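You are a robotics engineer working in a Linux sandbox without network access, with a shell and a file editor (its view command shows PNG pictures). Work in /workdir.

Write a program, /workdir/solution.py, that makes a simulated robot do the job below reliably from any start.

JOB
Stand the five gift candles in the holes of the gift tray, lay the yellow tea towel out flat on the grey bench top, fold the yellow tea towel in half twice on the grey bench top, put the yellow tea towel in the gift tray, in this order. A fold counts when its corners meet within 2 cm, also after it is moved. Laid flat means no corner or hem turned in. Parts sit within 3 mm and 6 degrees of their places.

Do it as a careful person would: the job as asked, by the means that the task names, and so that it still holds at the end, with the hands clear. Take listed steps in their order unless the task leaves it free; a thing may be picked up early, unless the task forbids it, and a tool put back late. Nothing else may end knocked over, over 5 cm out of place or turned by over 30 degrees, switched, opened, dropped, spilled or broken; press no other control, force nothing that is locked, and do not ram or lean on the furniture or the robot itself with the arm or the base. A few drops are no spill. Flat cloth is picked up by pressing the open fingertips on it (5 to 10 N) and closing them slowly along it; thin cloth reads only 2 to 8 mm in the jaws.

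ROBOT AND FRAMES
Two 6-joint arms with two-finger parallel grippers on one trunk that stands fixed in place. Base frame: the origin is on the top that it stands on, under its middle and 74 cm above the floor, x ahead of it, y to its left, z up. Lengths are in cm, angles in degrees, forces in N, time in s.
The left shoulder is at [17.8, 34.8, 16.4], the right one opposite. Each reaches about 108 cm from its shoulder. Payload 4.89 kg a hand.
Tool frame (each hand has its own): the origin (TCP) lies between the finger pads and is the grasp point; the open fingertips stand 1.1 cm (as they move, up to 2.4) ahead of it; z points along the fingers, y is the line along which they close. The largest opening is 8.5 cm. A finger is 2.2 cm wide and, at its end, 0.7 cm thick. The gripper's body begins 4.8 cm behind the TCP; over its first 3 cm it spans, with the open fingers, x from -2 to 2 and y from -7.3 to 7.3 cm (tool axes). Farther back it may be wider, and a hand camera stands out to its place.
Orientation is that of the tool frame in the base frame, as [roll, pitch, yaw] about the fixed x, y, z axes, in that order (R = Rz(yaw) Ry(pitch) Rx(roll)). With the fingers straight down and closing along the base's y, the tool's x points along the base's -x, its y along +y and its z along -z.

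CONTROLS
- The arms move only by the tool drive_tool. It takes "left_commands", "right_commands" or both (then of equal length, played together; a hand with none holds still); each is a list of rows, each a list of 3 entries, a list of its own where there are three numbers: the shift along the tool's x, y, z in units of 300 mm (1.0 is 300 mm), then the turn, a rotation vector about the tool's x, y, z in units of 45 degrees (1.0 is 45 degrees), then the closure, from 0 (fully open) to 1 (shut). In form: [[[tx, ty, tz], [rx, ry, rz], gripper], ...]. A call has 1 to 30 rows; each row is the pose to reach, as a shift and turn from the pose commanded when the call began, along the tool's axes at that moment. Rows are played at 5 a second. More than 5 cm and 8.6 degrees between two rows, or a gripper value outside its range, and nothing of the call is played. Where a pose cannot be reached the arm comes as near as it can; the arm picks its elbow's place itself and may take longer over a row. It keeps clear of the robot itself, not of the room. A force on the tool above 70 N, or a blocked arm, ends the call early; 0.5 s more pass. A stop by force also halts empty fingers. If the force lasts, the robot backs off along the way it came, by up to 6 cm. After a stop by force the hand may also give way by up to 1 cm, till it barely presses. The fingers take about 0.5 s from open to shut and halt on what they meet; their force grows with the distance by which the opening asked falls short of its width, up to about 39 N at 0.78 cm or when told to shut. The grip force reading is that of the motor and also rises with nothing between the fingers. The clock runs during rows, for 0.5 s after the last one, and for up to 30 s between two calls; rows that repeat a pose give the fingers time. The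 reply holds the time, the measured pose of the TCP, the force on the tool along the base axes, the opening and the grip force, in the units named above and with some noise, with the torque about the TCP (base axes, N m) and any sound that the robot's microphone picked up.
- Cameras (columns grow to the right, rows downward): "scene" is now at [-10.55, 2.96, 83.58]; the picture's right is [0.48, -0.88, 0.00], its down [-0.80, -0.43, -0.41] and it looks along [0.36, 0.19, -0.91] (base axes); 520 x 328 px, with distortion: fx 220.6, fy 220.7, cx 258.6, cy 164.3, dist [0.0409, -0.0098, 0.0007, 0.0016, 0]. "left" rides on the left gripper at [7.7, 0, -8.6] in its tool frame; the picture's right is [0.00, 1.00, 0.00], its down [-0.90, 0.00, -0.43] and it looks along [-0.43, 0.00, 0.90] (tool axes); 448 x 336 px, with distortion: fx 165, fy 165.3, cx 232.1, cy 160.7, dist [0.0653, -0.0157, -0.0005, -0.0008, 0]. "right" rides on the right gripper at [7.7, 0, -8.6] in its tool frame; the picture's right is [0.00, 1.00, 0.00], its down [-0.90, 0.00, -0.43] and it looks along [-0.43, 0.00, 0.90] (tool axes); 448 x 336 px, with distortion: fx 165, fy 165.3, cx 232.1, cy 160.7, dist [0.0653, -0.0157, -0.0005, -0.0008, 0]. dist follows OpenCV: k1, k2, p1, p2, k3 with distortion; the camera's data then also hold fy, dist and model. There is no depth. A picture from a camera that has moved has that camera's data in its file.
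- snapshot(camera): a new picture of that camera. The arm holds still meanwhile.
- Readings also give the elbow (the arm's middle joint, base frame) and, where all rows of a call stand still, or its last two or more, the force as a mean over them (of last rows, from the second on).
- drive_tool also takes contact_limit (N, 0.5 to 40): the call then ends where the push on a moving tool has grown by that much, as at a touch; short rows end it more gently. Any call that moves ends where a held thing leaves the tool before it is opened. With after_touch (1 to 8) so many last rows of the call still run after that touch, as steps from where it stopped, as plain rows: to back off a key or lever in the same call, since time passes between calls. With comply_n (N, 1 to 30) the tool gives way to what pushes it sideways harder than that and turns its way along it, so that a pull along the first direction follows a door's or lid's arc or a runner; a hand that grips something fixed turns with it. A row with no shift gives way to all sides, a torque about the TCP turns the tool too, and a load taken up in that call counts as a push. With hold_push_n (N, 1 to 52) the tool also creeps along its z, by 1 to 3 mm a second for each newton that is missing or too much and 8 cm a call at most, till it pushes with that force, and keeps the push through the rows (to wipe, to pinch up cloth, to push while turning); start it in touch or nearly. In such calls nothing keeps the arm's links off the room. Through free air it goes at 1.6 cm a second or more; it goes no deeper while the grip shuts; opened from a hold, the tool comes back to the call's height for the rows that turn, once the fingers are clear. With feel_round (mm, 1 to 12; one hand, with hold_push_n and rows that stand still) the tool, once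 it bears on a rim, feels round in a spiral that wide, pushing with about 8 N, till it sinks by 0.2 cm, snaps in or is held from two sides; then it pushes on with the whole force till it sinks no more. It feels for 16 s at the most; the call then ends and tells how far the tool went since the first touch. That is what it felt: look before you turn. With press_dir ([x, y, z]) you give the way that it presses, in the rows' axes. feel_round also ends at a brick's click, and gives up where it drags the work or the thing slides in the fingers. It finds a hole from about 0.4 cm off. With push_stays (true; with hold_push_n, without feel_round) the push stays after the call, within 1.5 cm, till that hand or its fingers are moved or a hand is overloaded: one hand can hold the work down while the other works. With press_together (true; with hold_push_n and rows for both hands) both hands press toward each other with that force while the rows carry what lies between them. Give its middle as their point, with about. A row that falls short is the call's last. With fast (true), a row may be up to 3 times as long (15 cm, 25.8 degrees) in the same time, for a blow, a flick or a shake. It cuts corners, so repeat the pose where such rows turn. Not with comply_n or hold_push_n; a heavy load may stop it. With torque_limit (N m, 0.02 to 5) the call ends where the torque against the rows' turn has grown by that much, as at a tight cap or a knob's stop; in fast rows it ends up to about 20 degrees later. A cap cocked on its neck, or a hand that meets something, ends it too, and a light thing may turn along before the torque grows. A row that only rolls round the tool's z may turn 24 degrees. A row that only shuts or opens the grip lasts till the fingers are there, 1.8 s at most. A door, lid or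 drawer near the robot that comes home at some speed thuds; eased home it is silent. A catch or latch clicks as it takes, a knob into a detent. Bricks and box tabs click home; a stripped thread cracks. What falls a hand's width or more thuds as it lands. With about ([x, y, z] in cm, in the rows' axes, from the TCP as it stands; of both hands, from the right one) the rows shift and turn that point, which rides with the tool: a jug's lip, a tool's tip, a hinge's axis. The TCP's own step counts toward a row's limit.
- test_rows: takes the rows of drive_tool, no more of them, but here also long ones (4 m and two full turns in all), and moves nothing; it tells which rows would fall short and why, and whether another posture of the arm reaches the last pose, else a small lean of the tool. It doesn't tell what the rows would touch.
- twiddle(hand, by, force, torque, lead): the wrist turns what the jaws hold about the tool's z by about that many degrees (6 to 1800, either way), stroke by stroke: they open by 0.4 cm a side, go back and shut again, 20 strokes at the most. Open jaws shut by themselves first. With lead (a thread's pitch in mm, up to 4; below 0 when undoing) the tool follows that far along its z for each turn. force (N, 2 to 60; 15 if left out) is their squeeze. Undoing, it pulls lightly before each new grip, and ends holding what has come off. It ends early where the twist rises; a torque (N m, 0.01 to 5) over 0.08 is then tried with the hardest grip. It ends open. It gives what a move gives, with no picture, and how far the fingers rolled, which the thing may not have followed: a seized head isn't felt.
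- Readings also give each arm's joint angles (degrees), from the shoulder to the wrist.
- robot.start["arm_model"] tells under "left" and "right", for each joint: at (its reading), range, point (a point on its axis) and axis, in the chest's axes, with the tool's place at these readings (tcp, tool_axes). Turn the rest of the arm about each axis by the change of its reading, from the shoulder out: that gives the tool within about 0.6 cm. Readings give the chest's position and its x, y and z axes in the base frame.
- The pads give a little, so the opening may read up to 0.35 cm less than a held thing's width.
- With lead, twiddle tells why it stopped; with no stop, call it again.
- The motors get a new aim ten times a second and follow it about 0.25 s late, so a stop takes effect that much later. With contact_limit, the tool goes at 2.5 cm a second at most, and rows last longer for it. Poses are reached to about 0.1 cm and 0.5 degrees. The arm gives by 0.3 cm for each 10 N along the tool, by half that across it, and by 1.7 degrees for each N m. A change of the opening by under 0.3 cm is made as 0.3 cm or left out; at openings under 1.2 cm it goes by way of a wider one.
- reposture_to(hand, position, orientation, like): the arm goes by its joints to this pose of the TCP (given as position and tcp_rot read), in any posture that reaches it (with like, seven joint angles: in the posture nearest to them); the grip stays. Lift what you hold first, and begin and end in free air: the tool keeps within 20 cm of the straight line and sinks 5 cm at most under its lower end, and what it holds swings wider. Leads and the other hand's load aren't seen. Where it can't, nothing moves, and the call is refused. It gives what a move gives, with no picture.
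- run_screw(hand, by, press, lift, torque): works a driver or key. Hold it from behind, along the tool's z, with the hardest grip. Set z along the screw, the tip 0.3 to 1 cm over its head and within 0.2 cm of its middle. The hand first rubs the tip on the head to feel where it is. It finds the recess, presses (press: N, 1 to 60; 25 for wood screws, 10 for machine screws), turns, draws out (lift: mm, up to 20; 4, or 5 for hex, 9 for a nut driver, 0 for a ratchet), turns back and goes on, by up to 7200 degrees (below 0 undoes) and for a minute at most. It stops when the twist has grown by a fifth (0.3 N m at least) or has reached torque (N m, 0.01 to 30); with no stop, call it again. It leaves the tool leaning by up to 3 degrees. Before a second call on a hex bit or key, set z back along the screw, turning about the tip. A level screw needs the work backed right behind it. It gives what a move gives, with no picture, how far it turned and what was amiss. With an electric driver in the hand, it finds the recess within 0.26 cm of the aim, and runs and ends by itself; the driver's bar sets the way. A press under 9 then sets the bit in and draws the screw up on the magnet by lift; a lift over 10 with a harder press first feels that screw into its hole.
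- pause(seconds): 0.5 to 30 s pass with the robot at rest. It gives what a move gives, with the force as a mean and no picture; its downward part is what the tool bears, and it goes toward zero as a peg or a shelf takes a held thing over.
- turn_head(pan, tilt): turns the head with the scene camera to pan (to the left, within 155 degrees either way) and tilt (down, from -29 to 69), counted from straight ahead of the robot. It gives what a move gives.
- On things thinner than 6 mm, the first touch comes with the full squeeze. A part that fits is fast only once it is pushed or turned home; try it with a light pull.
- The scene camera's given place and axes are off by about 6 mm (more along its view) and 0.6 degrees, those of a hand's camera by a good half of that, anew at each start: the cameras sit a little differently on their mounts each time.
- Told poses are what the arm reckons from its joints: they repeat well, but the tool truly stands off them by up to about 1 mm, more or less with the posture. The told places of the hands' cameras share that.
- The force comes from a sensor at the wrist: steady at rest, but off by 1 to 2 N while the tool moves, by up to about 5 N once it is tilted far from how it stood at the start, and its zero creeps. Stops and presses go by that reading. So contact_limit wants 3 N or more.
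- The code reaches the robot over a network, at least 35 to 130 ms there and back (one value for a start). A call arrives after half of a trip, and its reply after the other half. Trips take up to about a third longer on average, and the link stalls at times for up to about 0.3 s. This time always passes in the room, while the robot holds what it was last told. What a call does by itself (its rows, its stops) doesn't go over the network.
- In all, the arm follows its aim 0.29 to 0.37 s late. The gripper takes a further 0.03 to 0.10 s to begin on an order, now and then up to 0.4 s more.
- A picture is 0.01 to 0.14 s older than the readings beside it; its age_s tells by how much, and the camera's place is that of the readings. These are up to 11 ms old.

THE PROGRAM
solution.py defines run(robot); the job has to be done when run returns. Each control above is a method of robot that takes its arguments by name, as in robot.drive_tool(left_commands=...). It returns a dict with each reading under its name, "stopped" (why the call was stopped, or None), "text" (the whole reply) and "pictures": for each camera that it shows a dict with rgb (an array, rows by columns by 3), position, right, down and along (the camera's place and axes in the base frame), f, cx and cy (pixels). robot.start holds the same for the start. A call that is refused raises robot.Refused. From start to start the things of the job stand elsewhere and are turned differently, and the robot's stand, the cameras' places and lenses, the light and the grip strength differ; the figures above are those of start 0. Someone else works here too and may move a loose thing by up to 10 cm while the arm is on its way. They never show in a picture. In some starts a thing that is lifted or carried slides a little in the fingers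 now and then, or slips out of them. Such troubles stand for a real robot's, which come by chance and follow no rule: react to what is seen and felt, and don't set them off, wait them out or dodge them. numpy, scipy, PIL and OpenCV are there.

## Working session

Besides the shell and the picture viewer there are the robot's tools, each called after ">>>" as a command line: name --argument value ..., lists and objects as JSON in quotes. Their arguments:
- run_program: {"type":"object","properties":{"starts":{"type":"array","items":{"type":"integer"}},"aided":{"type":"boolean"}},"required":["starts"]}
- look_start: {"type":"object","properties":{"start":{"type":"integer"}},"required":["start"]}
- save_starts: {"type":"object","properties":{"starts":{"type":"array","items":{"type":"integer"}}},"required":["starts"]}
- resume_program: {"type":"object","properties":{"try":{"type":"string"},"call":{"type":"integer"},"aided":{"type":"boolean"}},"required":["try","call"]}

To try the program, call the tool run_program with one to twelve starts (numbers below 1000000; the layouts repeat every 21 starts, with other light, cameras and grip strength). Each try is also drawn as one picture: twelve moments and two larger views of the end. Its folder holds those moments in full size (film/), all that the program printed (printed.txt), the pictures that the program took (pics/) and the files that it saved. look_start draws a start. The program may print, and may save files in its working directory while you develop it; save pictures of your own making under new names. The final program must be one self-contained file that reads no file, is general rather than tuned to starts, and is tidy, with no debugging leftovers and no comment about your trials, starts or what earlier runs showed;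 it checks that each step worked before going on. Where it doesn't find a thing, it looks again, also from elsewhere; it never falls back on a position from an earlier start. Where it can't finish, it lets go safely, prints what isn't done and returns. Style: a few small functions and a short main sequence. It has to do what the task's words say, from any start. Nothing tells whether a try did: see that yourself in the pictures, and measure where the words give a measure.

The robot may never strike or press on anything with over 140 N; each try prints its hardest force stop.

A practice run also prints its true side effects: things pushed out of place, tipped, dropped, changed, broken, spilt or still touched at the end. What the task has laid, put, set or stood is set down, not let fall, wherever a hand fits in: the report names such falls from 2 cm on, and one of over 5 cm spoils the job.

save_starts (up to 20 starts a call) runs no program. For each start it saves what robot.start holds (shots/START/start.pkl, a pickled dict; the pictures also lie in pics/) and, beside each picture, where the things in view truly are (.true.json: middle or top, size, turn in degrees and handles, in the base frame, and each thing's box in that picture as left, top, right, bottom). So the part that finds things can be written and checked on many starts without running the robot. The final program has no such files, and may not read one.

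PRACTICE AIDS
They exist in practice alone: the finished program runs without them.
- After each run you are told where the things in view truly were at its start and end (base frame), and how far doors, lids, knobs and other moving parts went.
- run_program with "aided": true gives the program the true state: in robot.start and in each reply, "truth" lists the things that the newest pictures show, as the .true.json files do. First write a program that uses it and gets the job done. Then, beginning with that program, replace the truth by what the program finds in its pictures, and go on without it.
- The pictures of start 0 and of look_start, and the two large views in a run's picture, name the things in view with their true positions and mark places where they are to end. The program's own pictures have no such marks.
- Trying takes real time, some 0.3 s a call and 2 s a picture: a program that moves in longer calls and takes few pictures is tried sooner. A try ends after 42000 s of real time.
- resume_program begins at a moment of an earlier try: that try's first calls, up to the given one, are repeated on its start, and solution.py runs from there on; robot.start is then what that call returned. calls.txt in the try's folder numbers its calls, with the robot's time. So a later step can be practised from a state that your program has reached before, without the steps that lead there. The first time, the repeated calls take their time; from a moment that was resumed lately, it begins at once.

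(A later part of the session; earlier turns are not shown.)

View /workdir/v/a.png

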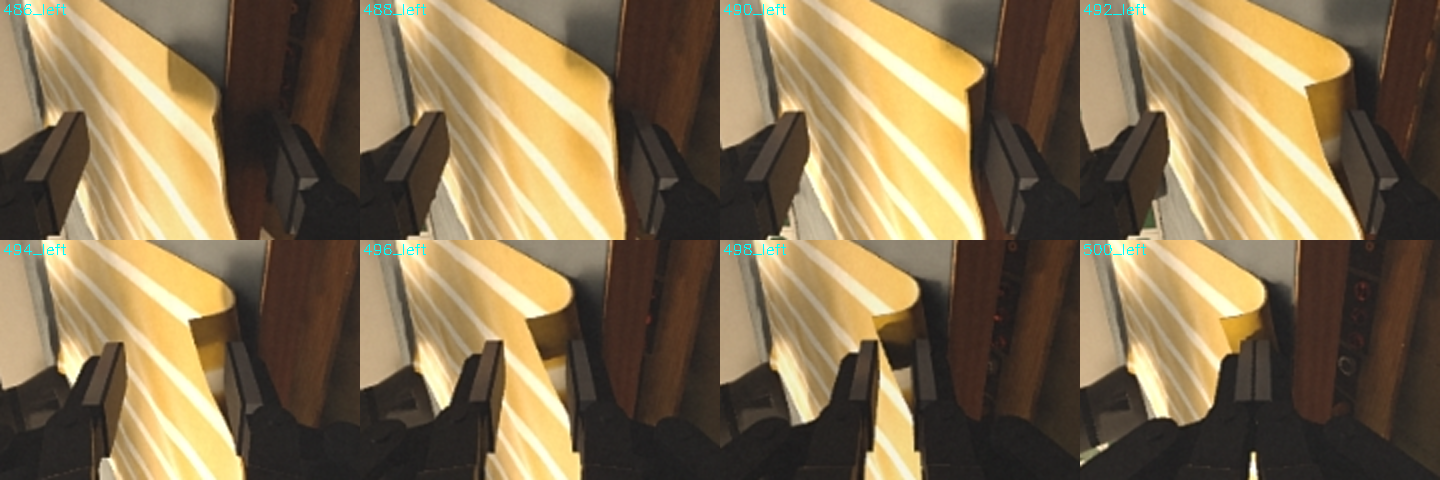

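```bash
cd /workdir && wc -l src/*.py && cat src/e_towel.py
```

```text
   241 src/a_core.py
    67 src/b_vision.py
   127 src/c_tray.py
    18 src/cam.py
   136 src/d_candle.py
   193 src/d_handle.py
    52 src/d_room.py
    74 src/dbg.py
    14 src/e1.py
    24 src/e2.py
    23 src/e3.py
    45 src/e4.py
    27 src/e5.py
   513 src/e_towel.py
    26 src/f_main.py
    28 src/kin.py
    24 src/kin0.py
    59 src/lib0.py
   193 src/old_towel.py
   248 src/old_towel2.py
   307 src/old_towel3.py
   383 src/old_towel4.py
    10 src/tray_stub.py
    19 src/x1.py
    12 src/x10.py
    17 src/x11.py
    13 src/x12.py
    25 src/x2.py
    14 src/x3.py
    22 src/x4.py
    25 src/x5.py
    15 src/x6.py
     7 src/x7.py
    23 src/x8.py
     7 src/x9.py
    12 src/y1.py
     4 src/y2.py
  3047 total


# ---------------------------------------------------------------- seeing the towel

TOWEL_LENGTH, TOWEL_WIDTH = 49.3, 34.3
LANE = -15.7        # y of the middle of the strip of bench between the tray and the right arm
NEAR_LIMIT = 5.2    # x of the towel's near hem when it just clears the robot
OVERHANG = 2.5      # how far an edge stands out over the bench's front to be taken by its faces
HEAP_AREA = 800     # a towel that covers less than this has no sides to go by


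def local_mean(values, where, reach):
    total, weight = (cv2.GaussianBlur(np.float32(layer), (0, 0), reach * TopView.SCALE) for layer in (values * where, where))
    return (total + 1e-4 * total.sum() / (weight.sum() + 1e-9)) / (weight + 1e-4)


def cloth_in(view, allowed):
    """The largest patch of yellow and of the white stripes beside it."""
    red, green, blue = np.moveaxis(view.balanced(), -1, 0)
    glaring = (view.rgb[..., :2].min(-1) > 240) & (blue < 0.8 * green)
    yellow = glaring | (blue < 0.72 * green - 0.01) & (green > 0.55 * red) & (green < 1.1 * red)
    yellow = ndimage.binary_opening(allowed & yellow, disc(1))
    away = ndimage.distance_transform_edt(~yellow) / view.SCALE
    ground = allowed & (away > 2.7) & (green > 0.35) & (abs(red - blue) < 0.3 * green)
    beside = allowed & (away < np.where(view.xy[..., 0] < BENCH_FRONT, 2.7, 0.5))
    bright = red > 0.55 * local_mean(red, ground, 1.5) + 0.45 * local_mean(red, yellow, 1.5)
    cloth = cv2.morphologyEx(np.uint8(yellow | beside & bright), cv2.MORPH_CLOSE, disc(view.SCALE))
    labels, count = ndimage.label(cloth)
    sizes = ndimage.sum(yellow, labels, range(1, count + 1))
    if count == 0 or sizes.max() < 5 * view.SCALE ** 2:
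        raise Failed("the towel is not in view")
    return ndimage.binary_fill_holes(labels == 1 + sizes.argmax())


class Towel:
    """The towel's outline in one picture, or the part of it that lies around a place."""

    def __init__(self, picture, tray, around=None):
        self.view = view = TopView(picture, 0.2)
        allowed = ~view.covered_by(tray.box(half=TRAY_HALF + 0.9))
        allowed &= (view.xy[..., 0] < BENCH_FRONT + 12) & (view.xy[..., 1] > LANE - 27)
        if around is not None:
            allowed &= norm(view.xy - around, axis=-1) < 9
        self.mask = cloth_in(view, allowed)
        self.area, self.middle = self.mask.sum() / view.SCALE ** 2, view.xy[self.mask].mean(0)
        cells = cv2.findContours(np.uint8(self.mask), cv2.RETR_EXTERNAL, cv2.CHAIN_APPROX_NONE)[0][0][:, 0]
        self.outline = view.xy[cells[:, 1], cells[:, 0]]
        self.yellowness = np.log(view.balanced()) @ [0, 1, -1]
        slope = np.tensordot([1, 1j], np.gradient(self.yellowness), 1)
        self.grain = -slope ** 2 * (ndimage.distance_transform_edt(self.mask) > view.SCALE)
        stripes = np.angle(self.grain.sum(), deg=True) / 2
        self.lengthwise, self.skew = abs(stripes) < 45, wrap(stripes, 90)
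        self.nearly_flat = self.lengthwise and self.area > 0.75 * TOWEL_LENGTH * TOWEL_WIDTH
        self.far, self.near = (np.array([self.corner(self.skew + a), self.corner(self.skew - a)]) for a in (45, 135))

    def tip(self, toward):
        """The point of the outline that lies farthest toward a bearing."""
        return self.outline[np.argmax(self.outline @ heading(toward))]

    def corner(self, toward):
        """The square corner that points toward a bearing."""
        near = self.outline[norm(self.outline - self.tip(toward), axis=1) < 3.5]
        return sum(np.quantile(near @ heading(a), 0.85) * heading(a) for a in (toward - 45, toward + 45))

    def misfit(self, length, width):
        """How far the outline is from a whole rectangle of this length along x and this width."""
        sides = [*(norm(self.far - self.near, axis=1) - length),
                 *(norm(np.diff([self.far, self.near], axis=1), axis=2)[:, 0] - width)]
        blunt = [norm(self.outline - corner, axis=1).min() for corner in (*self.far, *self.near)]
        log("misfit", np.array(sides), np.array(blunt), round((self.area - length * width) / (length + width), 2))  # dbg
        return np.abs([*sides, *blunt, (self.area - length * width) / (length + width)]).max()

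    def covers(self, xy):
        return sample(self.mask, self.view.cells(xy)[None, None]).item() > 0.5

    def edge_from(self, tip, sense):
        """Points of the outline 1 cm apart, going round from a tip; sense 1 is clockwise."""
        points = np.roll(self.outline[::-sense], -norm(self.outline[::-sense] - tip, axis=1).argmin(), axis=0)[::3]
        way = np.r_[0, np.cumsum(norm(np.diff(points, axis=0), axis=1))]
        return np.transpose([np.interp(range(40), way, values) for values in points.T])

    def stripes_at(self, xy):
        """The bearing of the stripes around a place, and how nearly parallel they are there."""
        grain = self.grain[norm(self.view.xy - xy, axis=-1) < 8]
        return np.angle(grain.sum(), deg=True) / 2, abs(grain.sum()) / (abs(grain).sum() + 1e-9)

    def hems_from(self, tip):
        """The two edges that leave a tip, each with its worth as a hem to hang the towel from.

        At one of the towel's own corners they run straight along and across the stripes, with a white stripe
        just inside the first. Hung from a whole short hem the towel falls open; hung from a long one, a short one does.
        """
        stripes, parallel = self.stripes_at(tip)
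        edges = np.array([self.edge_from(tip, sense) for sense in (1, -1)])
        legs = bearing((edges[:, [5, 10]] - edges[:, [1, 4]]).T) + (0, 90)
        errors = np.r_[wrap(legs - legs[0, 0] + wrap(legs[0, 0] - stripes, 90)).ravel(), 80 * (1 - parallel)]
        first_along = abs(wrap(legs[0, 0] - stripes, 180)) < 45
        long, short = edges if first_along else edges[::-1]
        bands = long[2:9] + np.multiply.outer([[1.4], [3.4]], unit(short[6] - short[1]))
        white, yellow = sample(self.yellowness, self.view.cells(bands)).mean(1)
        likely = (1 if white < 0.6 * yellow else 0.5) / (1 + np.mean(errors ** 2) / 50)
        return [(2 * likely, up_to_bend(long)[:25]), (likely * (3 if len(up_to_bend(short)) > 28 else 1), up_to_bend(short))]

    def hems(self):
        """Edges to hang the towel from, with their worth. A side that is turned in opens when it hangs from the other."""
        if self.nearly_flat:
            return [(1, self.edge_from(corner, sense)[:25]) for corner, sense in zip(self.far, (-1, 1))]
        tips = np.unique([self.tip(toward) for toward in range(0, 360, 15)], axis=0)
        return [hem for tip in tips for hem in self.hems_from(tip)]


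def up_to_bend(edge):
    bends = abs(wrap(bearing((edge[8:] - edge[5:-3]).T) - bearing((edge[5:-3] - edge[:-8]).T)))
    return edge[:6 + np.argmax(np.r_[bends[:29], 90] > 50)]


def survey_towel(rig, tray):
    """The towel as seen from above; a tray that has strayed is first put back."""
    for _ in range(2):
        park(rig, "left")
        picture = look_at(rig, "right", (32, LANE), 54)
        seen = find_tray(picture)
        if seen.is_at(tray):
            break
        slide_tray(rig, tray)
    towel = Towel(picture, seen)
    show_towel(rig, towel, "survey", *towel.far, *towel.near)  # dbg
    return towel


# ---------------------------------------------------------------- sliding the towel

def skimming(pose, opening, gap):
    """The pose raised or lowered so that its lowest fingertip is `gap` above the bench."""
    return at_height(pose, gap + abs(tool_axes(pose)[2]) @ [1.1, opening / 2 + 0.7, finger_reach(opening)])


def press_on(rig, poses):
    """Sets the fingertips down on what lies under them."""
    rig.move({hand: skimming(pose, rig.opening[hand], 1.6) for hand, pose in poses.items()}, step=2)
    rig.move({hand: rig.pose(hand) for hand in poses}, least=9, hold_push_n=7)


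def slide(rig, places, pivot, *steps):
    """Moves the cloth under the fingertips; a step is (where the pivot goes, how far the cloth is turned by then)."""
    stops = np.array([[*pivot, 0]] + [[*xy, turn] for xy, turn in steps])
    stops = np.concatenate([np.linspace(a, b, 2 + int(abs(b - a)[2] / 15)) for a, b in zip(stops, stops[1:])])
    paths = {}
    for hand, place in places.items():
        arm = place - pivot
        paths[hand] = np.array([pose_at(xy + norm(arm) * heading(bearing(arm) + turn), 2, turn - stops[-1, 2] / 2)
                                for *xy, turn in stops])
        paths[hand][:, 3] = max(rig.stance(hand, pose, [0])[3] for pose in paths[hand])
    rig.move({hand: rig.stance(hand, at_height(path[0], 11)) for hand, path in paths.items()}, 5.5)
    press_on(rig, {hand: path[0] for hand, path in paths.items()})
    rig.move({hand: path[1:] + rig.pose(hand) - path[0] for hand, path in paths.items()}, step=0.6, hold_push_n=8)
    rig.move({hand: [shifted(rig.pose(hand), UP), rig.stance(hand, shifted(rig.pose(hand), 6 * UP))] for hand in paths}, 6.5, least=4)


def clear_tray(rig, tray):
    """Slides the towel away if it lies against the tray or over it."""
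    for _ in range(3):
        towel = survey_towel(rig, tray)
        nearest = towel.outline[tray.distance(towel.outline).argmin()]
        if tray.distance(nearest) > 1.6:
            return
        cloth = towel.view.xy[ndimage.binary_erosion(towel.mask, disc(8)) & (tray.distance(towel.view.xy) > 6)]
        place = min(cloth, key=lambda xy: norm(xy - nearest), default=towel.middle)
        slide(rig, {"right": place}, place, (place + 9 * unit((42, LANE - 15) - place), 0))


def pull_in(rig, tray):
    """Slides the towel toward the robot until it no longer hangs over the bench's front."""
    for _ in range(3):
        towel = survey_towel(rig, tray)
        hem, room = towel.near.mean(0), towel.tip(180)[0] - NEAR_LIMIT
        if towel.tip(0)[0] < BENCH_FRONT + 0.3 or room < 0.6:
            return towel
        if towel.area > HEAP_AREA and towel.lengthwise and towel.covers(hem + (7, 0)):
            place, shift = hem + (7, 0), (-room, LANE - TOWEL_WIDTH / 2 - towel.near[1, 1])
        else:
            place, shift = towel.middle, (-min(room, 7), LANE - towel.middle[1])
        slide(rig, {"right": place}, place, (place + shift, 0))
    return survey_towel(rig, tray)


def push_out(rig, tray, length):
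    """Slides the towel until its far edge stands out over the bench's front; gives the far corners."""
    for _ in range(5):
        towel = survey_towel(rig, tray)
        # An edge that droops seems to stand out less than it does.
        left, right = far = np.maximum(towel.far, towel.near + (length - 0.3, -np.inf))
        excess = far[:, 0] - BENCH_FRONT - OVERHANG
        if abs(excess).max() < 0.8 and abs(left[1] + 1.5) < 4.5:
            return far
        if excess.mean() > 0.5:
            place = towel.near.mean(0) + (6, 0)
            slide(rig, {"right": place}, place, (place - (excess.max() + 2, 0), 0))
        else:
            goal = (BENCH_FRONT + OVERHANG + 0.2, np.clip(left[1], -2, 1.5))
            places = {"left": np.minimum(left - (8, 3), (BENCH_FRONT, -1.5)), "right": right - (8, -3)}
            slide(rig, places, left, (goal, 90 - bearing(left - right)))
    raise Failed("the towel does not slide to the bench's edge")


def turn_folded(rig, towel):
    """Gives the once folded towel a quarter turn."""
    slide(rig, {"left": towel.middle + (-8, 11), "right": towel.middle + (8, -11)}, towel.middle,
          ((38, -19), -20), ((38, -19), -50), ((BENCH_FRONT - TOWEL_WIDTH / 2, -13), -90 - towel.skew))


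# ---------------------------------------------------------------- holding the towel

def hem_pose(rig, hand, xy, z, pitch, ahead=0.0, opening=0.0):
    """The pose with the wrist tipped toward `ahead` by about `pitch`, and the lower fingertip at xy and z."""
    for more in (0, 8, -8, 16, -16, 24, -24, 32, -32, 40):
        pose = pose_at(xy, z, ahead - 90 * SIDE[hand], (pitch + more) * heading(ahead))
        _, across, along = tool_axes(pose).T
        pose = shifted(pose, -SIDE[hand] * opening / 2 * across - finger_reach(opening) * along)
        if rig.margin(hand, pose) > 0.3:
            return pose
    raise Failed(f"the {hand} hand can't hold the towel at {np.round(xy)}")


def fingertips(rig):
    return np.array([rig.pose(hand)[:3] + finger_reach(0) * tool_axes(rig.pose(hand))[:, 2] for hand in HANDS])


def span_of(rig):
    return norm(np.subtract(*fingertips(rig)))


def carry(rig, paths, step, **options):
    rig.move(paths, step=step, **options)
    if not all(map(rig.holds, paths)):
        raise Failed("the towel is not in the fingers")
    if step < 1.6 and len(paths) > 1: rig.picture("right"); log_towel(rig, "carry"); log_depth(rig)  # dbg


def carry_edge(rig, origin, steps, ahead=0.0, span=None, step=1.5, **options):
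    """Moves both hands side by side, facing `ahead`; a step is (way ahead from the origin, height, pitch)."""
    aside = (span or span_of(rig)) / 2 * heading(ahead + 90)
    carry(rig, {hand: [hem_pose(rig, hand, origin + way * heading(ahead) + SIDE[hand] * aside, z, pitch, ahead)
                       for way, z, pitch in steps] for hand in HANDS}, step, **options)


def slip_out(rig, ahead, *shifts):
    """Lifts the upper fingers and draws the lower ones away; a shift is (way ahead, way up)."""
    tips = dict(zip(HANDS, fingertips(rig)))
    pitch = {hand: rig.pose(hand)[3:5] @ heading(ahead) for hand in HANDS}
    for way, up in ((0, 0), *shifts):
        rig.move({hand: hem_pose(rig, hand, tip[:2] + way * heading(ahead), tip[2] + up, pitch[hand], ahead, 3)
                  for hand, tip in tips.items()}, 3, step=1.2, least=4)
        rig.picture("right"); log_towel(rig, "slip_out")  # dbg


def grip_corners(rig, ys):
    """Lifts the overhang at these two y with the lower fingers and closes on it. Lets go unless both hands hold it flat."""
    def poses(*places, opening=7):
        return {hand: [hem_pose(rig, hand, (BENCH_FRONT + out, y), z, 58, 0, opening) for out, z in places]
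                for hand, y in zip(HANDS, ys)}

    way_in = (2, 9), (5.5, 2), (5.5, -3.3)
    rig.move(poses(*way_in), 7, settle=2)
    rig.move(poses((1.5, -3.3), (1.1, -2), (1.4, -0.4), (1.3, 0.5), (0.9, 1.6)), step=0.6)
    rig.move(poses((0.5, 1.5), opening=0), 0, least=12, settle=1)
    log("widths", [rig.width(hand) for hand in HANDS])  # dbg
    if all(rig.holds(hand) and rig.width(hand) < 0.95 for hand in HANDS):
        return True
    rig.move(poses((0.9, 1.6), (5.5, 2), (2, 9)), 7, step=1.2, least=6)
    return False


def take_far_edge(rig, tray, length=0.0, inset=2.6):
    """Takes the far corners by their faces; gives how deep they are in the jaws."""
    for _ in range(3):
        far = push_out(rig, tray, length)
        if grip_corners(rig, far[:, 1] + (-inset, inset)):
            return far[:, 0].mean() - BENCH_FRONT - 0.85
    raise Failed("the fingers don't get hold of the towel's corners")


# ---------------------------------------------------------------- spreading the towel

def pinches(rig, hand, tray, towel, edge, yaw):
    """The poses and strokes along an edge that leave room for one finger on the cloth and one beside it."""
    found = []
    for place, onward in zip(edge[1:11], edge[6:]):
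        outward = bearing(onward - place) + 90
        outward += 180 * towel.covers((place + onward) / 2 + 1.5 * heading(outward))
        inner, outer = place - 3.6 * heading(outward), place + heading(outward)
        if towel.covers(inner) and inner[0] < BENCH_FRONT - 1 and min(map(tray.distance, (inner, outer))) > 1.5:
            turned = yaw + wrap(outward + 90 - yaw, 180)
            for lean in (0, 15, -15, 30, -30, 42, -42):
                pose = pose_at((inner + outer) / 2, 2.5, turned, lean * heading(turned))
                if min(rig.margin(hand, pose), rig.margin(hand, at_height(pose, 11))) > 0.3:
                    found.append((pose, inner - outer))
                    break
    return found


def making_way(rig, left, right):
    """The left hand's pose, tipped outward if the right hand works between it and the robot."""
    if left[0] - right[0] < left[1] - right[1]:
        return left
    return max((pose_at(left, left[2], left[5], 30 * heading(way)) for way in (0, 30, 60, 90)),
               key=lambda pose: min(rig.margin("left", pose), 1))


def choose_hem(rig, tray, towel):
    """The pinches on the most promising edge, for both hands if they have room, and the hand at its corner."""
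    rim = towel.edge_from(towel.tip(-20), -1)[:32]
    for worth, edge in sorted(towel.hems() + [(0.3, rim)], key=lambda hem: -hem[0] * RANDOM.uniform(0.8, 1.2)):
        for at_corner in sorted(HANDS, key=lambda hand: SIDE[hand] * (edge[-1] - edge[0])[1]):
            ends = dict(zip(HANDS, (edge, edge[::-1])[::SIDE[at_corner]]))
            turn = wrap(bearing(ends["left"][0] - ends["right"][0]) - 90)
            plan = {hand: pinches(rig, hand, tray, towel, ends[hand], turn - SIDE[hand] * 90) for hand in HANDS}
            if not all(plan.values()) or abs(turn) > 120:
                continue
            left, right = (plan[hand][0][0] for hand in HANDS)
            if rig.apart(making_way(rig, left, right), right) > 16:
                log("hem", round(worth, 2), len(edge), at_corner, round(turn)); HEM[:] = worth, edge  # dbg
                return plan, at_corner
    return {"right": pinches(rig, "right", tray, towel, rim, 90)}, "right"


def pinch_edge(rig, hand, places):
    """Holds the cloth down with one finger and scoops its edge up with the other."""
    for pose, stroke in places[:5:2]:
        rig.move({hand: at_height(pose, 11)}, norm(stroke))
        press_on(rig, {hand: pose})
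        rig.move({hand: shifted(rig.pose(hand), stroke / 2)}, 0, least=14, settle=2, hold_push_n=7)
        log("pinch", hand, rig.pose(hand), "->", rig.width(hand))  # dbg
        rig.move({hand: shifted(rig.pose(hand), 0.6 * UP)})
        if rig.holds(hand):
            return
    raise Failed(f"the {hand} hand can't get hold of the towel's edge")


def stretch(rig):
    """Lifts the towel clear of the bench and draws it taut between the hands; gives their distance."""
    carry_edge(rig, (40, LANE), [(0, 51, 0)], span=span_of(rig) - 1, step=2.5)
    carry_edge(rig, (40, LANE), [(0, 51, 0)], span=58, step=0.5, contact_limit=3.5)
    log("span", round(span_of(rig), 1))  # dbg
    return span_of(rig) - 1


def drag_on(rig, span, side=0):
    """Lowers the towel in front of the bench and draws it on over the edge, which strokes it open."""
    steps = (62, 51, 0), (62, 20, 0), (48, 14, 0), (32, 8, 0), (25, 7, 0), (21, 1.5, 0)
    span = span if span < TOWEL_WIDTH else 24
    carry_edge(rig, (0, LANE + side * max(30 - span, 0) / 3), steps, span=span, step=2.5)
    slip_out(rig, 0, (-2.5, 0), (1, 2), (1, 8))


def set_down(rig):
    """Lays whatever cloth the hands still hold on the bench and lets go of it."""
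    holding = list(filter(rig.holds, HANDS))
    places = {hand: (LANE + 9 * SIDE[hand] * (len(holding) - 1)) for hand in holding}
    try:
        for hand in set(HANDS) - set(holding):
            rig.grip([hand], FULL_OPENING)
            park(rig, hand)
        if holding:
            rig.move({hand: [rig.stance(hand, pose_at((x, y), z, -90 * SIDE[hand])) for x, z in ((48, 45), (27, 3.5))]
                      for hand, y in places.items()}, step=2.5)
            rig.grip(holding, 6)
            park(rig, *holding)
    except Failed:
        let_go(rig, *HANDS)


def smooth_corners(rig, towel):
    """Strokes outward over the far corners, which opens one that is turned up."""
    paths = {hand: [skimming(pose_at(corner - back * heading(45 * SIDE[hand]), 0, -45 * SIDE[hand]), 0, gap)
                    for back, gap in ((7, 8), (7, 0.9), (3, 0.55), (0.5, 0.45), (0.5, 0.1), (0.5, 8))]
             for hand, corner in zip(HANDS, towel.far)}
    rig.move({hand: path[0] for hand, path in paths.items()}, 0)
    rig.move(paths, step=0.8)


def spread_once(rig, tray, towel):
    """Hangs the towel from its best edge and lays it down again."""
    lacking = TOWEL_WIDTH - norm(np.subtract(*towel.far))
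    log("spread", round(towel.area), "lengthwise" if towel.lengthwise else "crosswise", round(lacking, 1))  # dbg
    if towel.nearly_flat and -1.5 < lacking < RANDOM.uniform(1, 3):
        take_far_edge(rig, tray, inset=1.8 + max(lacking, 0))
        carry_edge(rig, (BENCH_FRONT, fingertips(rig)[:, 1].mean()), [(1.5, 6, 40), (7, 38, 0)], step=2.5)
        return drag_on(rig, span_of(rig))
    plan, at_corner = choose_hem(rig, tray, towel)
    show_towel(rig, towel, "pinch", *[places[0][0][:2] for places in plan.values() if places])  # dbg
    park(rig, "right")
    if "left" not in plan:
        pinch_edge(rig, "right", plan["right"])
        return set_down(rig)
    pinch_edge(rig, "left", plan["left"])
    rig.move({"left": making_way(rig, rig.pose("left"), plan["right"][0][0])})
    pinch_edge(rig, "right", plan["right"])
    drag_on(rig, stretch(rig), SIDE[at_corner])


def spread_towel(rig, tray):
    for within in np.linspace(0.7, 1.6, 20).clip(1):
        try:
            towel = pull_in(rig, tray)
            if towel.lengthwise and towel.area > 1500 and tray.distance(towel.far[0]) > 1.5:
                smooth_corners(rig, towel)
                towel = survey_towel(rig, tray)
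            if towel.misfit(TOWEL_LENGTH, TOWEL_WIDTH) < within:
                return
            spread_once(rig, tray, towel)
        except Failed as trouble:
            print("Spreading the towel anew:", trouble)
            log("TROUBLE", trouble)  # dbg
            set_down(rig)
    raise Failed("the towel does not lie flat")


# ---------------------------------------------------------------- folding the towel

def lower_hem(rig, tray, near):
    """The middle of the hem that lies under the held one, and the bearing square to it."""
    left, right = (Towel(rig.picture(hand), tray, near + (0, SIDE[hand] * span_of(rig) / 2)).corner(45 * SIDE[hand])
                   for hand in HANDS)
    log("under", left, right)  # dbg
    return (left + right) / 2, bearing(left - right) - 90


def fold(rig, tray, length, width):
    """Takes up the far edge, draws the other on over the bench's front, and lays the first back on it."""
    held = take_far_edge(rig, tray, length)
    free = length - held
    log("held", round(held, 2))  # dbg
    hem = np.array([BENCH_FRONT, fingertips(rig)[:, 1].mean()])
    carry_edge(rig, hem, [(1.5, 6, 40), (4.5, free - 12, 0), (5.5, free + 1, 0), (5.5, free - 6, 0)], step=2)
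    for way in np.arange(0, 9, 2.5) + 2 * np.sqrt(free):
        carry_edge(rig, (BENCH_FRONT, hem[1]), [(-way, free - 4, 0)], step=1.2)
        hem, ahead = lower_hem(rig, tray, np.array([BENCH_FRONT - 5, hem[1]]))
        if hem[0] < BENCH_FRONT - 2:
            break
    low = free - length / 2 - 3
    # On this slope the upper half hangs straight down, so it doesn't pull the crease away from the middle.
    slope = [(1.8 - held - z, z, pitch) for z, pitch in ((low, 10), (10, 15), (4, 45))]
    carry_edge(rig, hem, [(-length / 2 - 2, low + 1, 10), *slope[:2]], ahead, step=1.2)
    hem, ahead = lower_hem(rig, tray, hem)
    carry_edge(rig, hem, [slope[2], (0.3 - held, 1.4, 50)], ahead, step=0.8)
    slip_out(rig, ahead, (4, 0), (4, 7))
    towel = survey_towel(rig, tray)
    log_fold(rig)  # dbg
    if towel.misfit(length / 2, width) > 2.2:
        raise Failed("the towel's corners don't meet")
    return towel


def put_in_tray(rig, tray):
    """Carries the folded towel by its open edge and lays it on the tray's floor, clear of the candles."""
    length = TOWEL_WIDTH / 2 - take_far_edge(rig, tray)
    ahead = wrap(tray.yaw + 45, 180) - 45
    landing = tray.points([*FLOOR_MIDDLE, 0])[:2] - 10 * heading(ahead)
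    carry_edge(rig, fingertips(rig).mean(0)[:2], [(0, 6, 40), (-8, length + 8, 30)], step=2)
    carry_edge(rig, (42, 3), [(0, length + 8, 30)], ahead / 2)
    steps = (2, length + 8), (1, length + 2.5), (0, length + 2), (2, length + 0.5), (8, length - 3.5), (length - 2, 6.5), (length, 1.6)
    carry_edge(rig, landing, [(way, z, 30) for way, z in steps], ahead)
    slip_out(rig, ahead, (2, 1), (2.5, 9))


def cloth_on_tray(rig):
    """The tray, and the points of the towel's yellow stripes on it, counted from the middle of its floor."""
    park(rig, *HANDS)
    tray, picture = locate_tray(rig)
    view = TopView(picture, 1.2)
    yellow = ndimage.binary_opening(redness(view.rgb) < -0.4, disc(1)) & (tray.distance(view.xy) < 1)
    dump("tray_survey", view.rgb[360:40:-1, 640:290:-1]); log_fold(rig)  # dbg
    return tray, tray.local(view.xy[yellow]) - FLOOR_MIDDLE


def check_packed(rig):
    cloth = cloth_on_tray(rig)[1]
    if not len(cloth) or (abs(cloth) > FLOOR_HALF + 0.8).any():
        raise Failed("the towel is not on the tray's floor")
    excess = np.sort(cv2.minAreaRect(np.float32(cloth))[1]) - (TOWEL_WIDTH / 2, TOWEL_LENGTH / 2)
    log("excess", excess, cloth.min(0), cloth.max(0))  # dbg
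    if excess.max() > 1.4 or excess.min() < -2.5:
        raise Failed("the towel has lost its fold")


def lift_out(rig):
    """Pinches the towel up if it lies in the tray, and lays it on the bench."""
    tray, cloth = cloth_on_tray(rig)
    inner = cloth[(abs(cloth) < FLOOR_HALF - 7).all(1)]
    if len(inner) > 10 * TopView.SCALE ** 2:
        pose = rig.stance("left", pose_at(tray.points([*(FLOOR_MIDDLE + inner.mean(0)), 0]), 3, wrap(tray.yaw + 45, 180) - 45))
        pinch_edge(rig, "left", [(pose, 6 * heading(pose[5] + 90))] * 5)
        rig.move({"left": rig.stance("left", at_height(pose, 52))}, step=2.5)
        set_down(rig)


def pack_towel(rig, tray):
    for attempt in range(4):
        try:
            if attempt:
                lift_out(rig)
            spread_towel(rig, tray)
            log("STAGE flat", rig.robot.n)  # dbg
            turn_folded(rig, fold(rig, tray, TOWEL_LENGTH, TOWEL_WIDTH))
            fold(rig, tray, TOWEL_WIDTH, TOWEL_LENGTH / 2)
            put_in_tray(rig, tray)
            return check_packed(rig)
        except Failed as trouble:
            print("Starting over with the towel:", trouble)
            log("TROUBLE", trouble)  # dbg
            set_down(rig)
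    raise Failed("the folded towel is not in the tray")
```

```bash
cd /workdir && cat src/a_core.py src/f_main.py src/y1.py src/y2.py mkx.py
```

```text
"""Stands five candles in the gift tray, then spreads and folds the tea towel and lays it in the tray.

Lengths are in cm, angles in degrees. A hand's pose is [x, y, z, lean_x, lean_y, yaw]: the fingers
point down and are turned by yaw, then the wrist is tipped toward (lean_x, lean_y).
"""
import contextlib
import itertools

import cv2
import numpy as np
from numpy.linalg import norm
from scipy import ndimage, optimize
from scipy.spatial.transform import Rotation

HANDS = ("left", "right")
SIDE = {"left": 1, "right": -1}
UP = np.array([0.0, 0.0, 1.0])
BENCH_FRONT, BACK_WALL, LEFT_WALL = 55.0, -23.6, 83.0
FULL_OPENING = 8.5


class Failed(Exception):
    """A step did not work."""


# ---------------------------------------------------------------- geometry

def heading(angle):
    return np.array([np.cos(np.radians(angle)), np.sin(np.radians(angle))])


def bearing(vector):
    return np.degrees(np.arctan2(vector[1], vector[0]))


def wrap(angle, period=360.0):
    return (angle + period / 2) % period - period / 2


def unit(vector):
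    return vector / np.maximum(norm(vector, axis=-1, keepdims=True), 1e-9)


def pose_at(xy, z, yaw=0.0, lean=(0.0, 0.0)):
    return np.array([xy[0], xy[1], z, lean[0], lean[1], yaw], float)


def shifted(pose, shift):
    return pose + np.r_[shift, np.zeros(6 - len(shift))]


def at_height(pose, z):
    return shifted(pose, UP * (z - pose[2]))


def tool_axes(pose):
    lean = Rotation.from_rotvec([-pose[4], pose[3], 0], degrees=True)
    return (lean * Rotation.from_euler("z", pose[5], degrees=True)).as_matrix() * [-1, 1, -1]


def pose_from(position, axes, near_yaw=0.0):
    back = -axes[:, 2]
    pose = pose_at(position, position[2], 0, unit(back[:2]) * bearing([back[2], norm(back[:2])]))
    turned = tool_axes(pose).T @ axes[:, 0]
    pose[5] = near_yaw + wrap(-bearing(turned) - near_yaw)
    return pose


def segment_distance(points, a, b):
    along = np.clip((points - a) @ (b - a) / ((b - a) @ (b - a)), 0, 1)
    return norm(points - a - along[..., None] * (b - a), axis=-1)


# ---------------------------------------------------------------- the robot

def rows_from(start, poses, openings):
    axes = tool_axes(start)
    return [[(axes.T @ (pose - start)[:3] / 30).tolist(),
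             (Rotation.from_matrix(axes.T @ tool_axes(pose)).as_rotvec(degrees=True) / 45).tolist(),
             float(np.clip(1 - opening / FULL_OPENING, 0, 1))] for pose, opening in zip(poses, openings)]


class Rig:
    """The robot, driven by poses in the base frame."""

    def __init__(self, robot):
        self.robot, self.state = robot, robot.start
        self.yaw = dict.fromkeys(HANDS, 0.0)
        self.opening = {hand: min(self.width(hand), FULL_OPENING) for hand in HANDS}
        self.mount = {camera: np.zeros(6) for camera in HANDS}
        self.base = {hand: np.add(robot.start["arm_model"][hand]["point"][0], robot.start["chest position"])
                     for hand in HANDS}

    def pose(self, hand):
        axes = Rotation.from_euler("xyz", self.state[hand + "_tcp_rot"], degrees=True).as_matrix()
        return pose_from(self.state[hand + "_position"], axes, self.yaw[hand])

    def width(self, hand):
        return self.state[hand + "_width"]

    def holds(self, hand):
        return self.opening[hand] == 0 and self.width(hand) > 0.08

    def picture(self, hand):
        reply = self.robot.snapshot(camera=hand)
        self.truth = reply.get("truth")  # dbg
        return remounted(dict(reply["pictures"][hand], hand=hand), self.mount[hand])

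    def margin(self, hand, pose):
        """How far the arm is from its limits, from itself, the head's post and the walls."""
        mirror = np.array([1, -1 if hand == "left" else 1, 1])
        base, tcp = self.base[hand] * mirror, pose[:3] * mirror
        x, y, z = tool_axes(pose).T * mirror
        wrist = tcp - 24.2 * z
        radius = norm((wrist - base)[:2])
        if radius < 15:
            return radius - 35
        out = np.r_[heading(bearing(wrist - base) - np.degrees(np.arcsin(13.4 / radius))), 0]
        side = np.array([-out[1], out[0], 0])
        link = unit(np.cross(z, side))
        forearm_end = wrist - 10 * link - 12.7 * side
        ahead, above = (forearm_end - base) @ out, (forearm_end - base)[2]
        reach = np.hypot(ahead, above)
        if not 13 < reach < 80:
            return min(reach - 13, 80 - reach) - 1
        shoulder = np.arctan2(ahead, above) - np.arccos((42.5 ** 2 + reach ** 2 - 39.2 ** 2) / (85 * reach))
        elbow = base + 42.5 * (np.sin(shoulder) * out + np.cos(shoulder) * UP)
        roll = bearing([-link @ x, np.cross(-link, x) @ z])
        spread = np.outer((-1, 1), y) * (self.opening[hand] or self.width(hand)) / 2
        parts = np.array([forearm_end, wrist - 10 * link, wrist, tcp - 12 * z, tcp - 6 * z + 4 * y, tcp - 6 * z - 4 * y,
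                          *(tcp + spread), tcp + z, tcp + 7.7 * x - 9.6 * z])
        radii = np.array([7.5, 6.8, 5.5, 5, 5.3, 5.3, 3.6, 3.6, 3 if self.opening[hand] else 3 + self.width(hand), 3.7])
        bodies = [(base * [1, 1, 0], base, 7.3), (base, base + 14 * side, 7.1),
                  (base + 13.8 * side, elbow + 13.8 * side, 7.2), (0 * UP, 2 * UP, 5.2), (0 * UP, 85 * UP, 3.5)]
        gaps = [np.min(segment_distance(parts, a, b) - radii) - size for a, b, size in bodies]
        walls = [min(elbow[0], (elbow + 19.5 * side)[0]) - 7.5 - BACK_WALL,
                 LEFT_WALL - 7 - max((np.array([forearm_end, wrist, parts[-1]]) * mirror)[:, 1])]
        limits = [80 - reach, reach - 13, radius - 19.8, (170 - abs(roll)) / 5, (0.96 - abs(z @ side)) * 50]
        return min(gaps + walls + limits)

    def apart(self, left, right):
        """The least distance between the arms at these poses, as seen from above."""
        lines = []
        for hand, pose in zip(HANDS, (left, right)):
            joints = [pose[:2], pose[:2] - 24.2 * tool_axes(pose)[:2, 2], self.base[hand][:2] - (0, 12 * SIDE[hand])]
            lines.append(np.linspace(joints[:2], joints[1:], 20).reshape(-1, 2))
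        return norm(lines[0][:, None] - lines[1], axis=-1).min()

    def stance(self, hand, pose, ways=range(0, 360, 20)):
        """The pose, tipped as little as gives the arm room, toward one of the bearings in `ways`."""
        for lean in (0, 10, 20, 30, 40, 50):
            options = [shifted(pose, np.r_[0, 0, 0, lean * heading(way)]) for way in (ways if lean else [0])]
            best = max(options, key=lambda option: self.margin(hand, option))
            if self.margin(hand, best) > 0.5:
                return best
        raise Failed(f"the {hand} hand can't reach {pose[:3].round()}")

    def route(self, hands, a, b, depth=3):
        """Poses of the hands that lead from a to b, by a detour where an arm would lack room."""
        between = np.linspace(a, b, 17)
        room = np.array([[self.margin(hand, pose) for hand, pose in zip(hands, poses)] for poses in between])
        lack = (np.minimum(room[[0, -1]].min(0) - 0.5, 0) - room).max(1)
        if depth == 0 or lack.max() <= 0:
            return [b]
        away = 8 * (len(hands) == 1 and min(a[0, 2], b[0, 2]) > 12)
        via = np.array([self.stance(hand, shifted(pose, away * unit((pose[:3] - self.base[hand])[:2])))
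                        for hand, pose in zip(hands, between[lack.argmax()])])
        return self.route(hands, a, via, depth - 1) + self.route(hands, via, b, depth - 1)

    def move(self, paths, opening=None, step=4.0, least=1, settle=0, **options):
        """Drives hands through their poses together, `step` cm a row. True if a move that feels its way was stopped."""
        hands = list(paths)
        points = [np.array([self.pose(hand) for hand in hands])]
        opened_by = 0
        for goal in np.stack([np.atleast_2d(path) for path in paths.values()], 1):
            for corner in self.route(hands, points[-1], goal):
                way = corner - points[-1]
                turn = norm(way[:, 3:5], axis=1) + abs(way[:, 5])
                count = max(least, norm(way[:, :3], axis=1).max() / step, turn.max() / 8)
                points.extend(np.linspace(points[-1], corner, int(np.ceil(count)) + 1)[1:])
            opened_by = opened_by or len(points) - 1
        points = np.array(points + points[-1:] * settle)
        check_path(self, paths, points)  # dbg
        openings = [np.interp(range(len(points)), [0, opened_by], [now, now if opening is None else opening])
                    for now in map(self.opening.get, hands)]
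        for first in range(1, len(points), 30):
            commands, part = {}, slice(first, first + 30)
            for k, hand in enumerate(hands):
                commands[hand + "_commands"] = rows_from(points[first - 1, k], points[part, k], openings[k][part])
                self.yaw[hand], self.opening[hand] = points[part, k, 5].mean(), openings[k][part][-1]
            try:
                self.state = self.robot.drive_tool(**commands, **options)
            except self.robot.Refused as refusal:
                raise Failed(str(refusal)) from refusal
            log_move(self, paths)  # dbg
            short = max(norm((self.pose(hand) - goal)[:3]) for hand, goal in zip(hands, points[part][-1]))
            if "left the tool" in self.state["text"] and all(map(self.opening.get, hands)):
                ends = dict(zip(hands, points[-1]))     # open fingers have only brushed something
                return self.move(ends, opening, step, 1, settle, **options)
            if self.state["stopped"] and options:
                return True
            if self.state["stopped"] or "out of reach" in self.state["text"] and short > 1:
                raise Failed(self.state["stopped"] or "a pose is out of reach")
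        return False

    def grip(self, hands, opening):
        self.move({hand: self.pose(hand) for hand in hands}, opening)


def finger_reach(opening):
    """How far the fingertips stand ahead of the TCP."""
    return 2.4 - 1.3 * (opening / FULL_OPENING) ** 2.6


def travel(rig, goals, opening=None):
    """Takes hands to their goals by a way that is clear of the things on the bench."""
    rig.move({hand: [rig.stance(hand, at_height(pose, max(pose[2], 13))) for pose in (rig.pose(hand), goal)] + [goal]
              for hand, goal in goals.items()}, opening, settle=1)


def park(rig, *hands):
    travel(rig, {hand: pose_at((46, 26 if hand == "left" else -52), 22) for hand in hands})


def let_go(rig, *hands):
    """Lowers what the hands hold until it bears, opens them and draws them back."""
    for hand in hands:
        with contextlib.suppress(Failed):
            rig.move({hand: rig.pose(hand)}, settle=3)
            if rig.holds(hand):
                rig.move({hand: at_height(rig.pose(hand), 2)}, step=0.5, contact_limit=5)
        with contextlib.suppress(Failed):
            rig.grip([hand], rig.opening[hand] or min(rig.width(hand) + 2.4, FULL_OPENING))
            rig.move({hand: backed_off(rig.pose(hand))}, step=1.5)


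def look_at(rig, hand, xy, height, yaw=0.0):
    """A picture straight down from this height, with xy in the part that the fingers leave free."""
    pose = pose_at(np.add(xy[:2], (3.3 + height / 3) * heading(yaw)), height - 11, yaw, 25 * heading(yaw))
    travel(rig, {hand: rig.stance(hand, pose)}, FULL_OPENING if rig.opening[hand] else 0)
    return rig.picture(hand)


# ---------------------------------------------------------------- the job

def run(robot):
    rig = Rig(robot)
    rig = make_rig(robot)  # dbg
    to_do = ["stand the candles in the tray", "spread and fold the towel and lay it in the tray"]
    try:
        clear_tray(rig, calibrate(rig))
        log("mount", {h: m.round(3).tolist() for h, m in rig.mount.items()})  # dbg
        home = stand_candles(rig)
        to_do = [to_do[1], "put the tray back"]
        log("STAGE candles", rig.robot.n)  # dbg
        try:
            pack_towel(rig, slide_tray(rig, out_of_lane(home)))
            to_do.pop(0)
        finally:
            slide_tray(rig, home)
            to_do.pop()
        if not survey_holes(rig)[1].all():
            print("Not done: a candle seems no longer to stand in its hole.")
    except (Failed, robot.Refused) as trouble:
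        let_go(rig, *HANDS)
        print(f"Not done: {'; '.join(to_do) or 'the last check'}. Reason: {trouble}")
        log("FAILED", trouble)  # dbg
def trial(rig, tray):
    ys = push_out(rig, tray, TOWEL_LENGTH)[:, 1] + (-2.6, 2.6)
    def poses(*places, opening=7):
        return {hand: [hem_pose(rig, hand, (BENCH_FRONT + out, y), z, 58, 0, opening) for out, z in places] for hand, y in zip(HANDS, ys)}
    def see(tag): rig.picture('left'); log_towel(rig, tag)
    way_in = (2, 9), (5.5, 2), (5.5, -3.3), (1.5, -3.3), (1.1, -2), (1.4, -0.4), (1.3, 0.5), (0.9, 1.6)
    rig.move(poses(*way_in[:3]), 7, settle=2); see('out')
    for w in way_in[3:]:
        rig.move(poses(w), step=0.6); see(str(w))
    for o in (4, 2.5, 1.3, 0):
        rig.move(poses((0.5 + 0.4 * o / 7, 1.55), opening=o), o, least=4); see(f'open{o}')
    carry_edge(rig, (BENCH_FRONT, ys.mean()), [(1.5, 6, 40)], step=1.5)
def trial(rig, tray):
    turn_folded(rig, fold(rig, tray, TOWEL_LENGTH, TOWEL_WIDTH))
    fold(rig, tray, TOWEL_WIDTH, TOWEL_LENGTH / 2)
    put_in_tray(rig, tray); check_packed(rig)
"""Builds a resume experiment: mkx.py module run ; the module defines trial(rig, tray)."""
import sys,os
mt=[l for l in open(f'runs/{sys.argv[2]}/log.txt') if l.startswith('mount')][0][6:].strip()
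open('src/x7.py','w').write(f'''def run(robot):
    rig = make_rig(robot)
    rig.mount = {{h: np.array(m) for h, m in {mt}.items()}}; log('mount', {mt})
    try:
        trial(rig, find_tray(look_at(rig, "right", (32, LANE), 54)))
    except Failed as e:
        log('FAILED', e); rig.picture('right'); log_towel(rig, 'end')
''')
os.system(f'./mk.sh a_core dbg b_vision c_tray d_candle d_handle d_room e_towel f_main {sys.argv[1]} x7')
```

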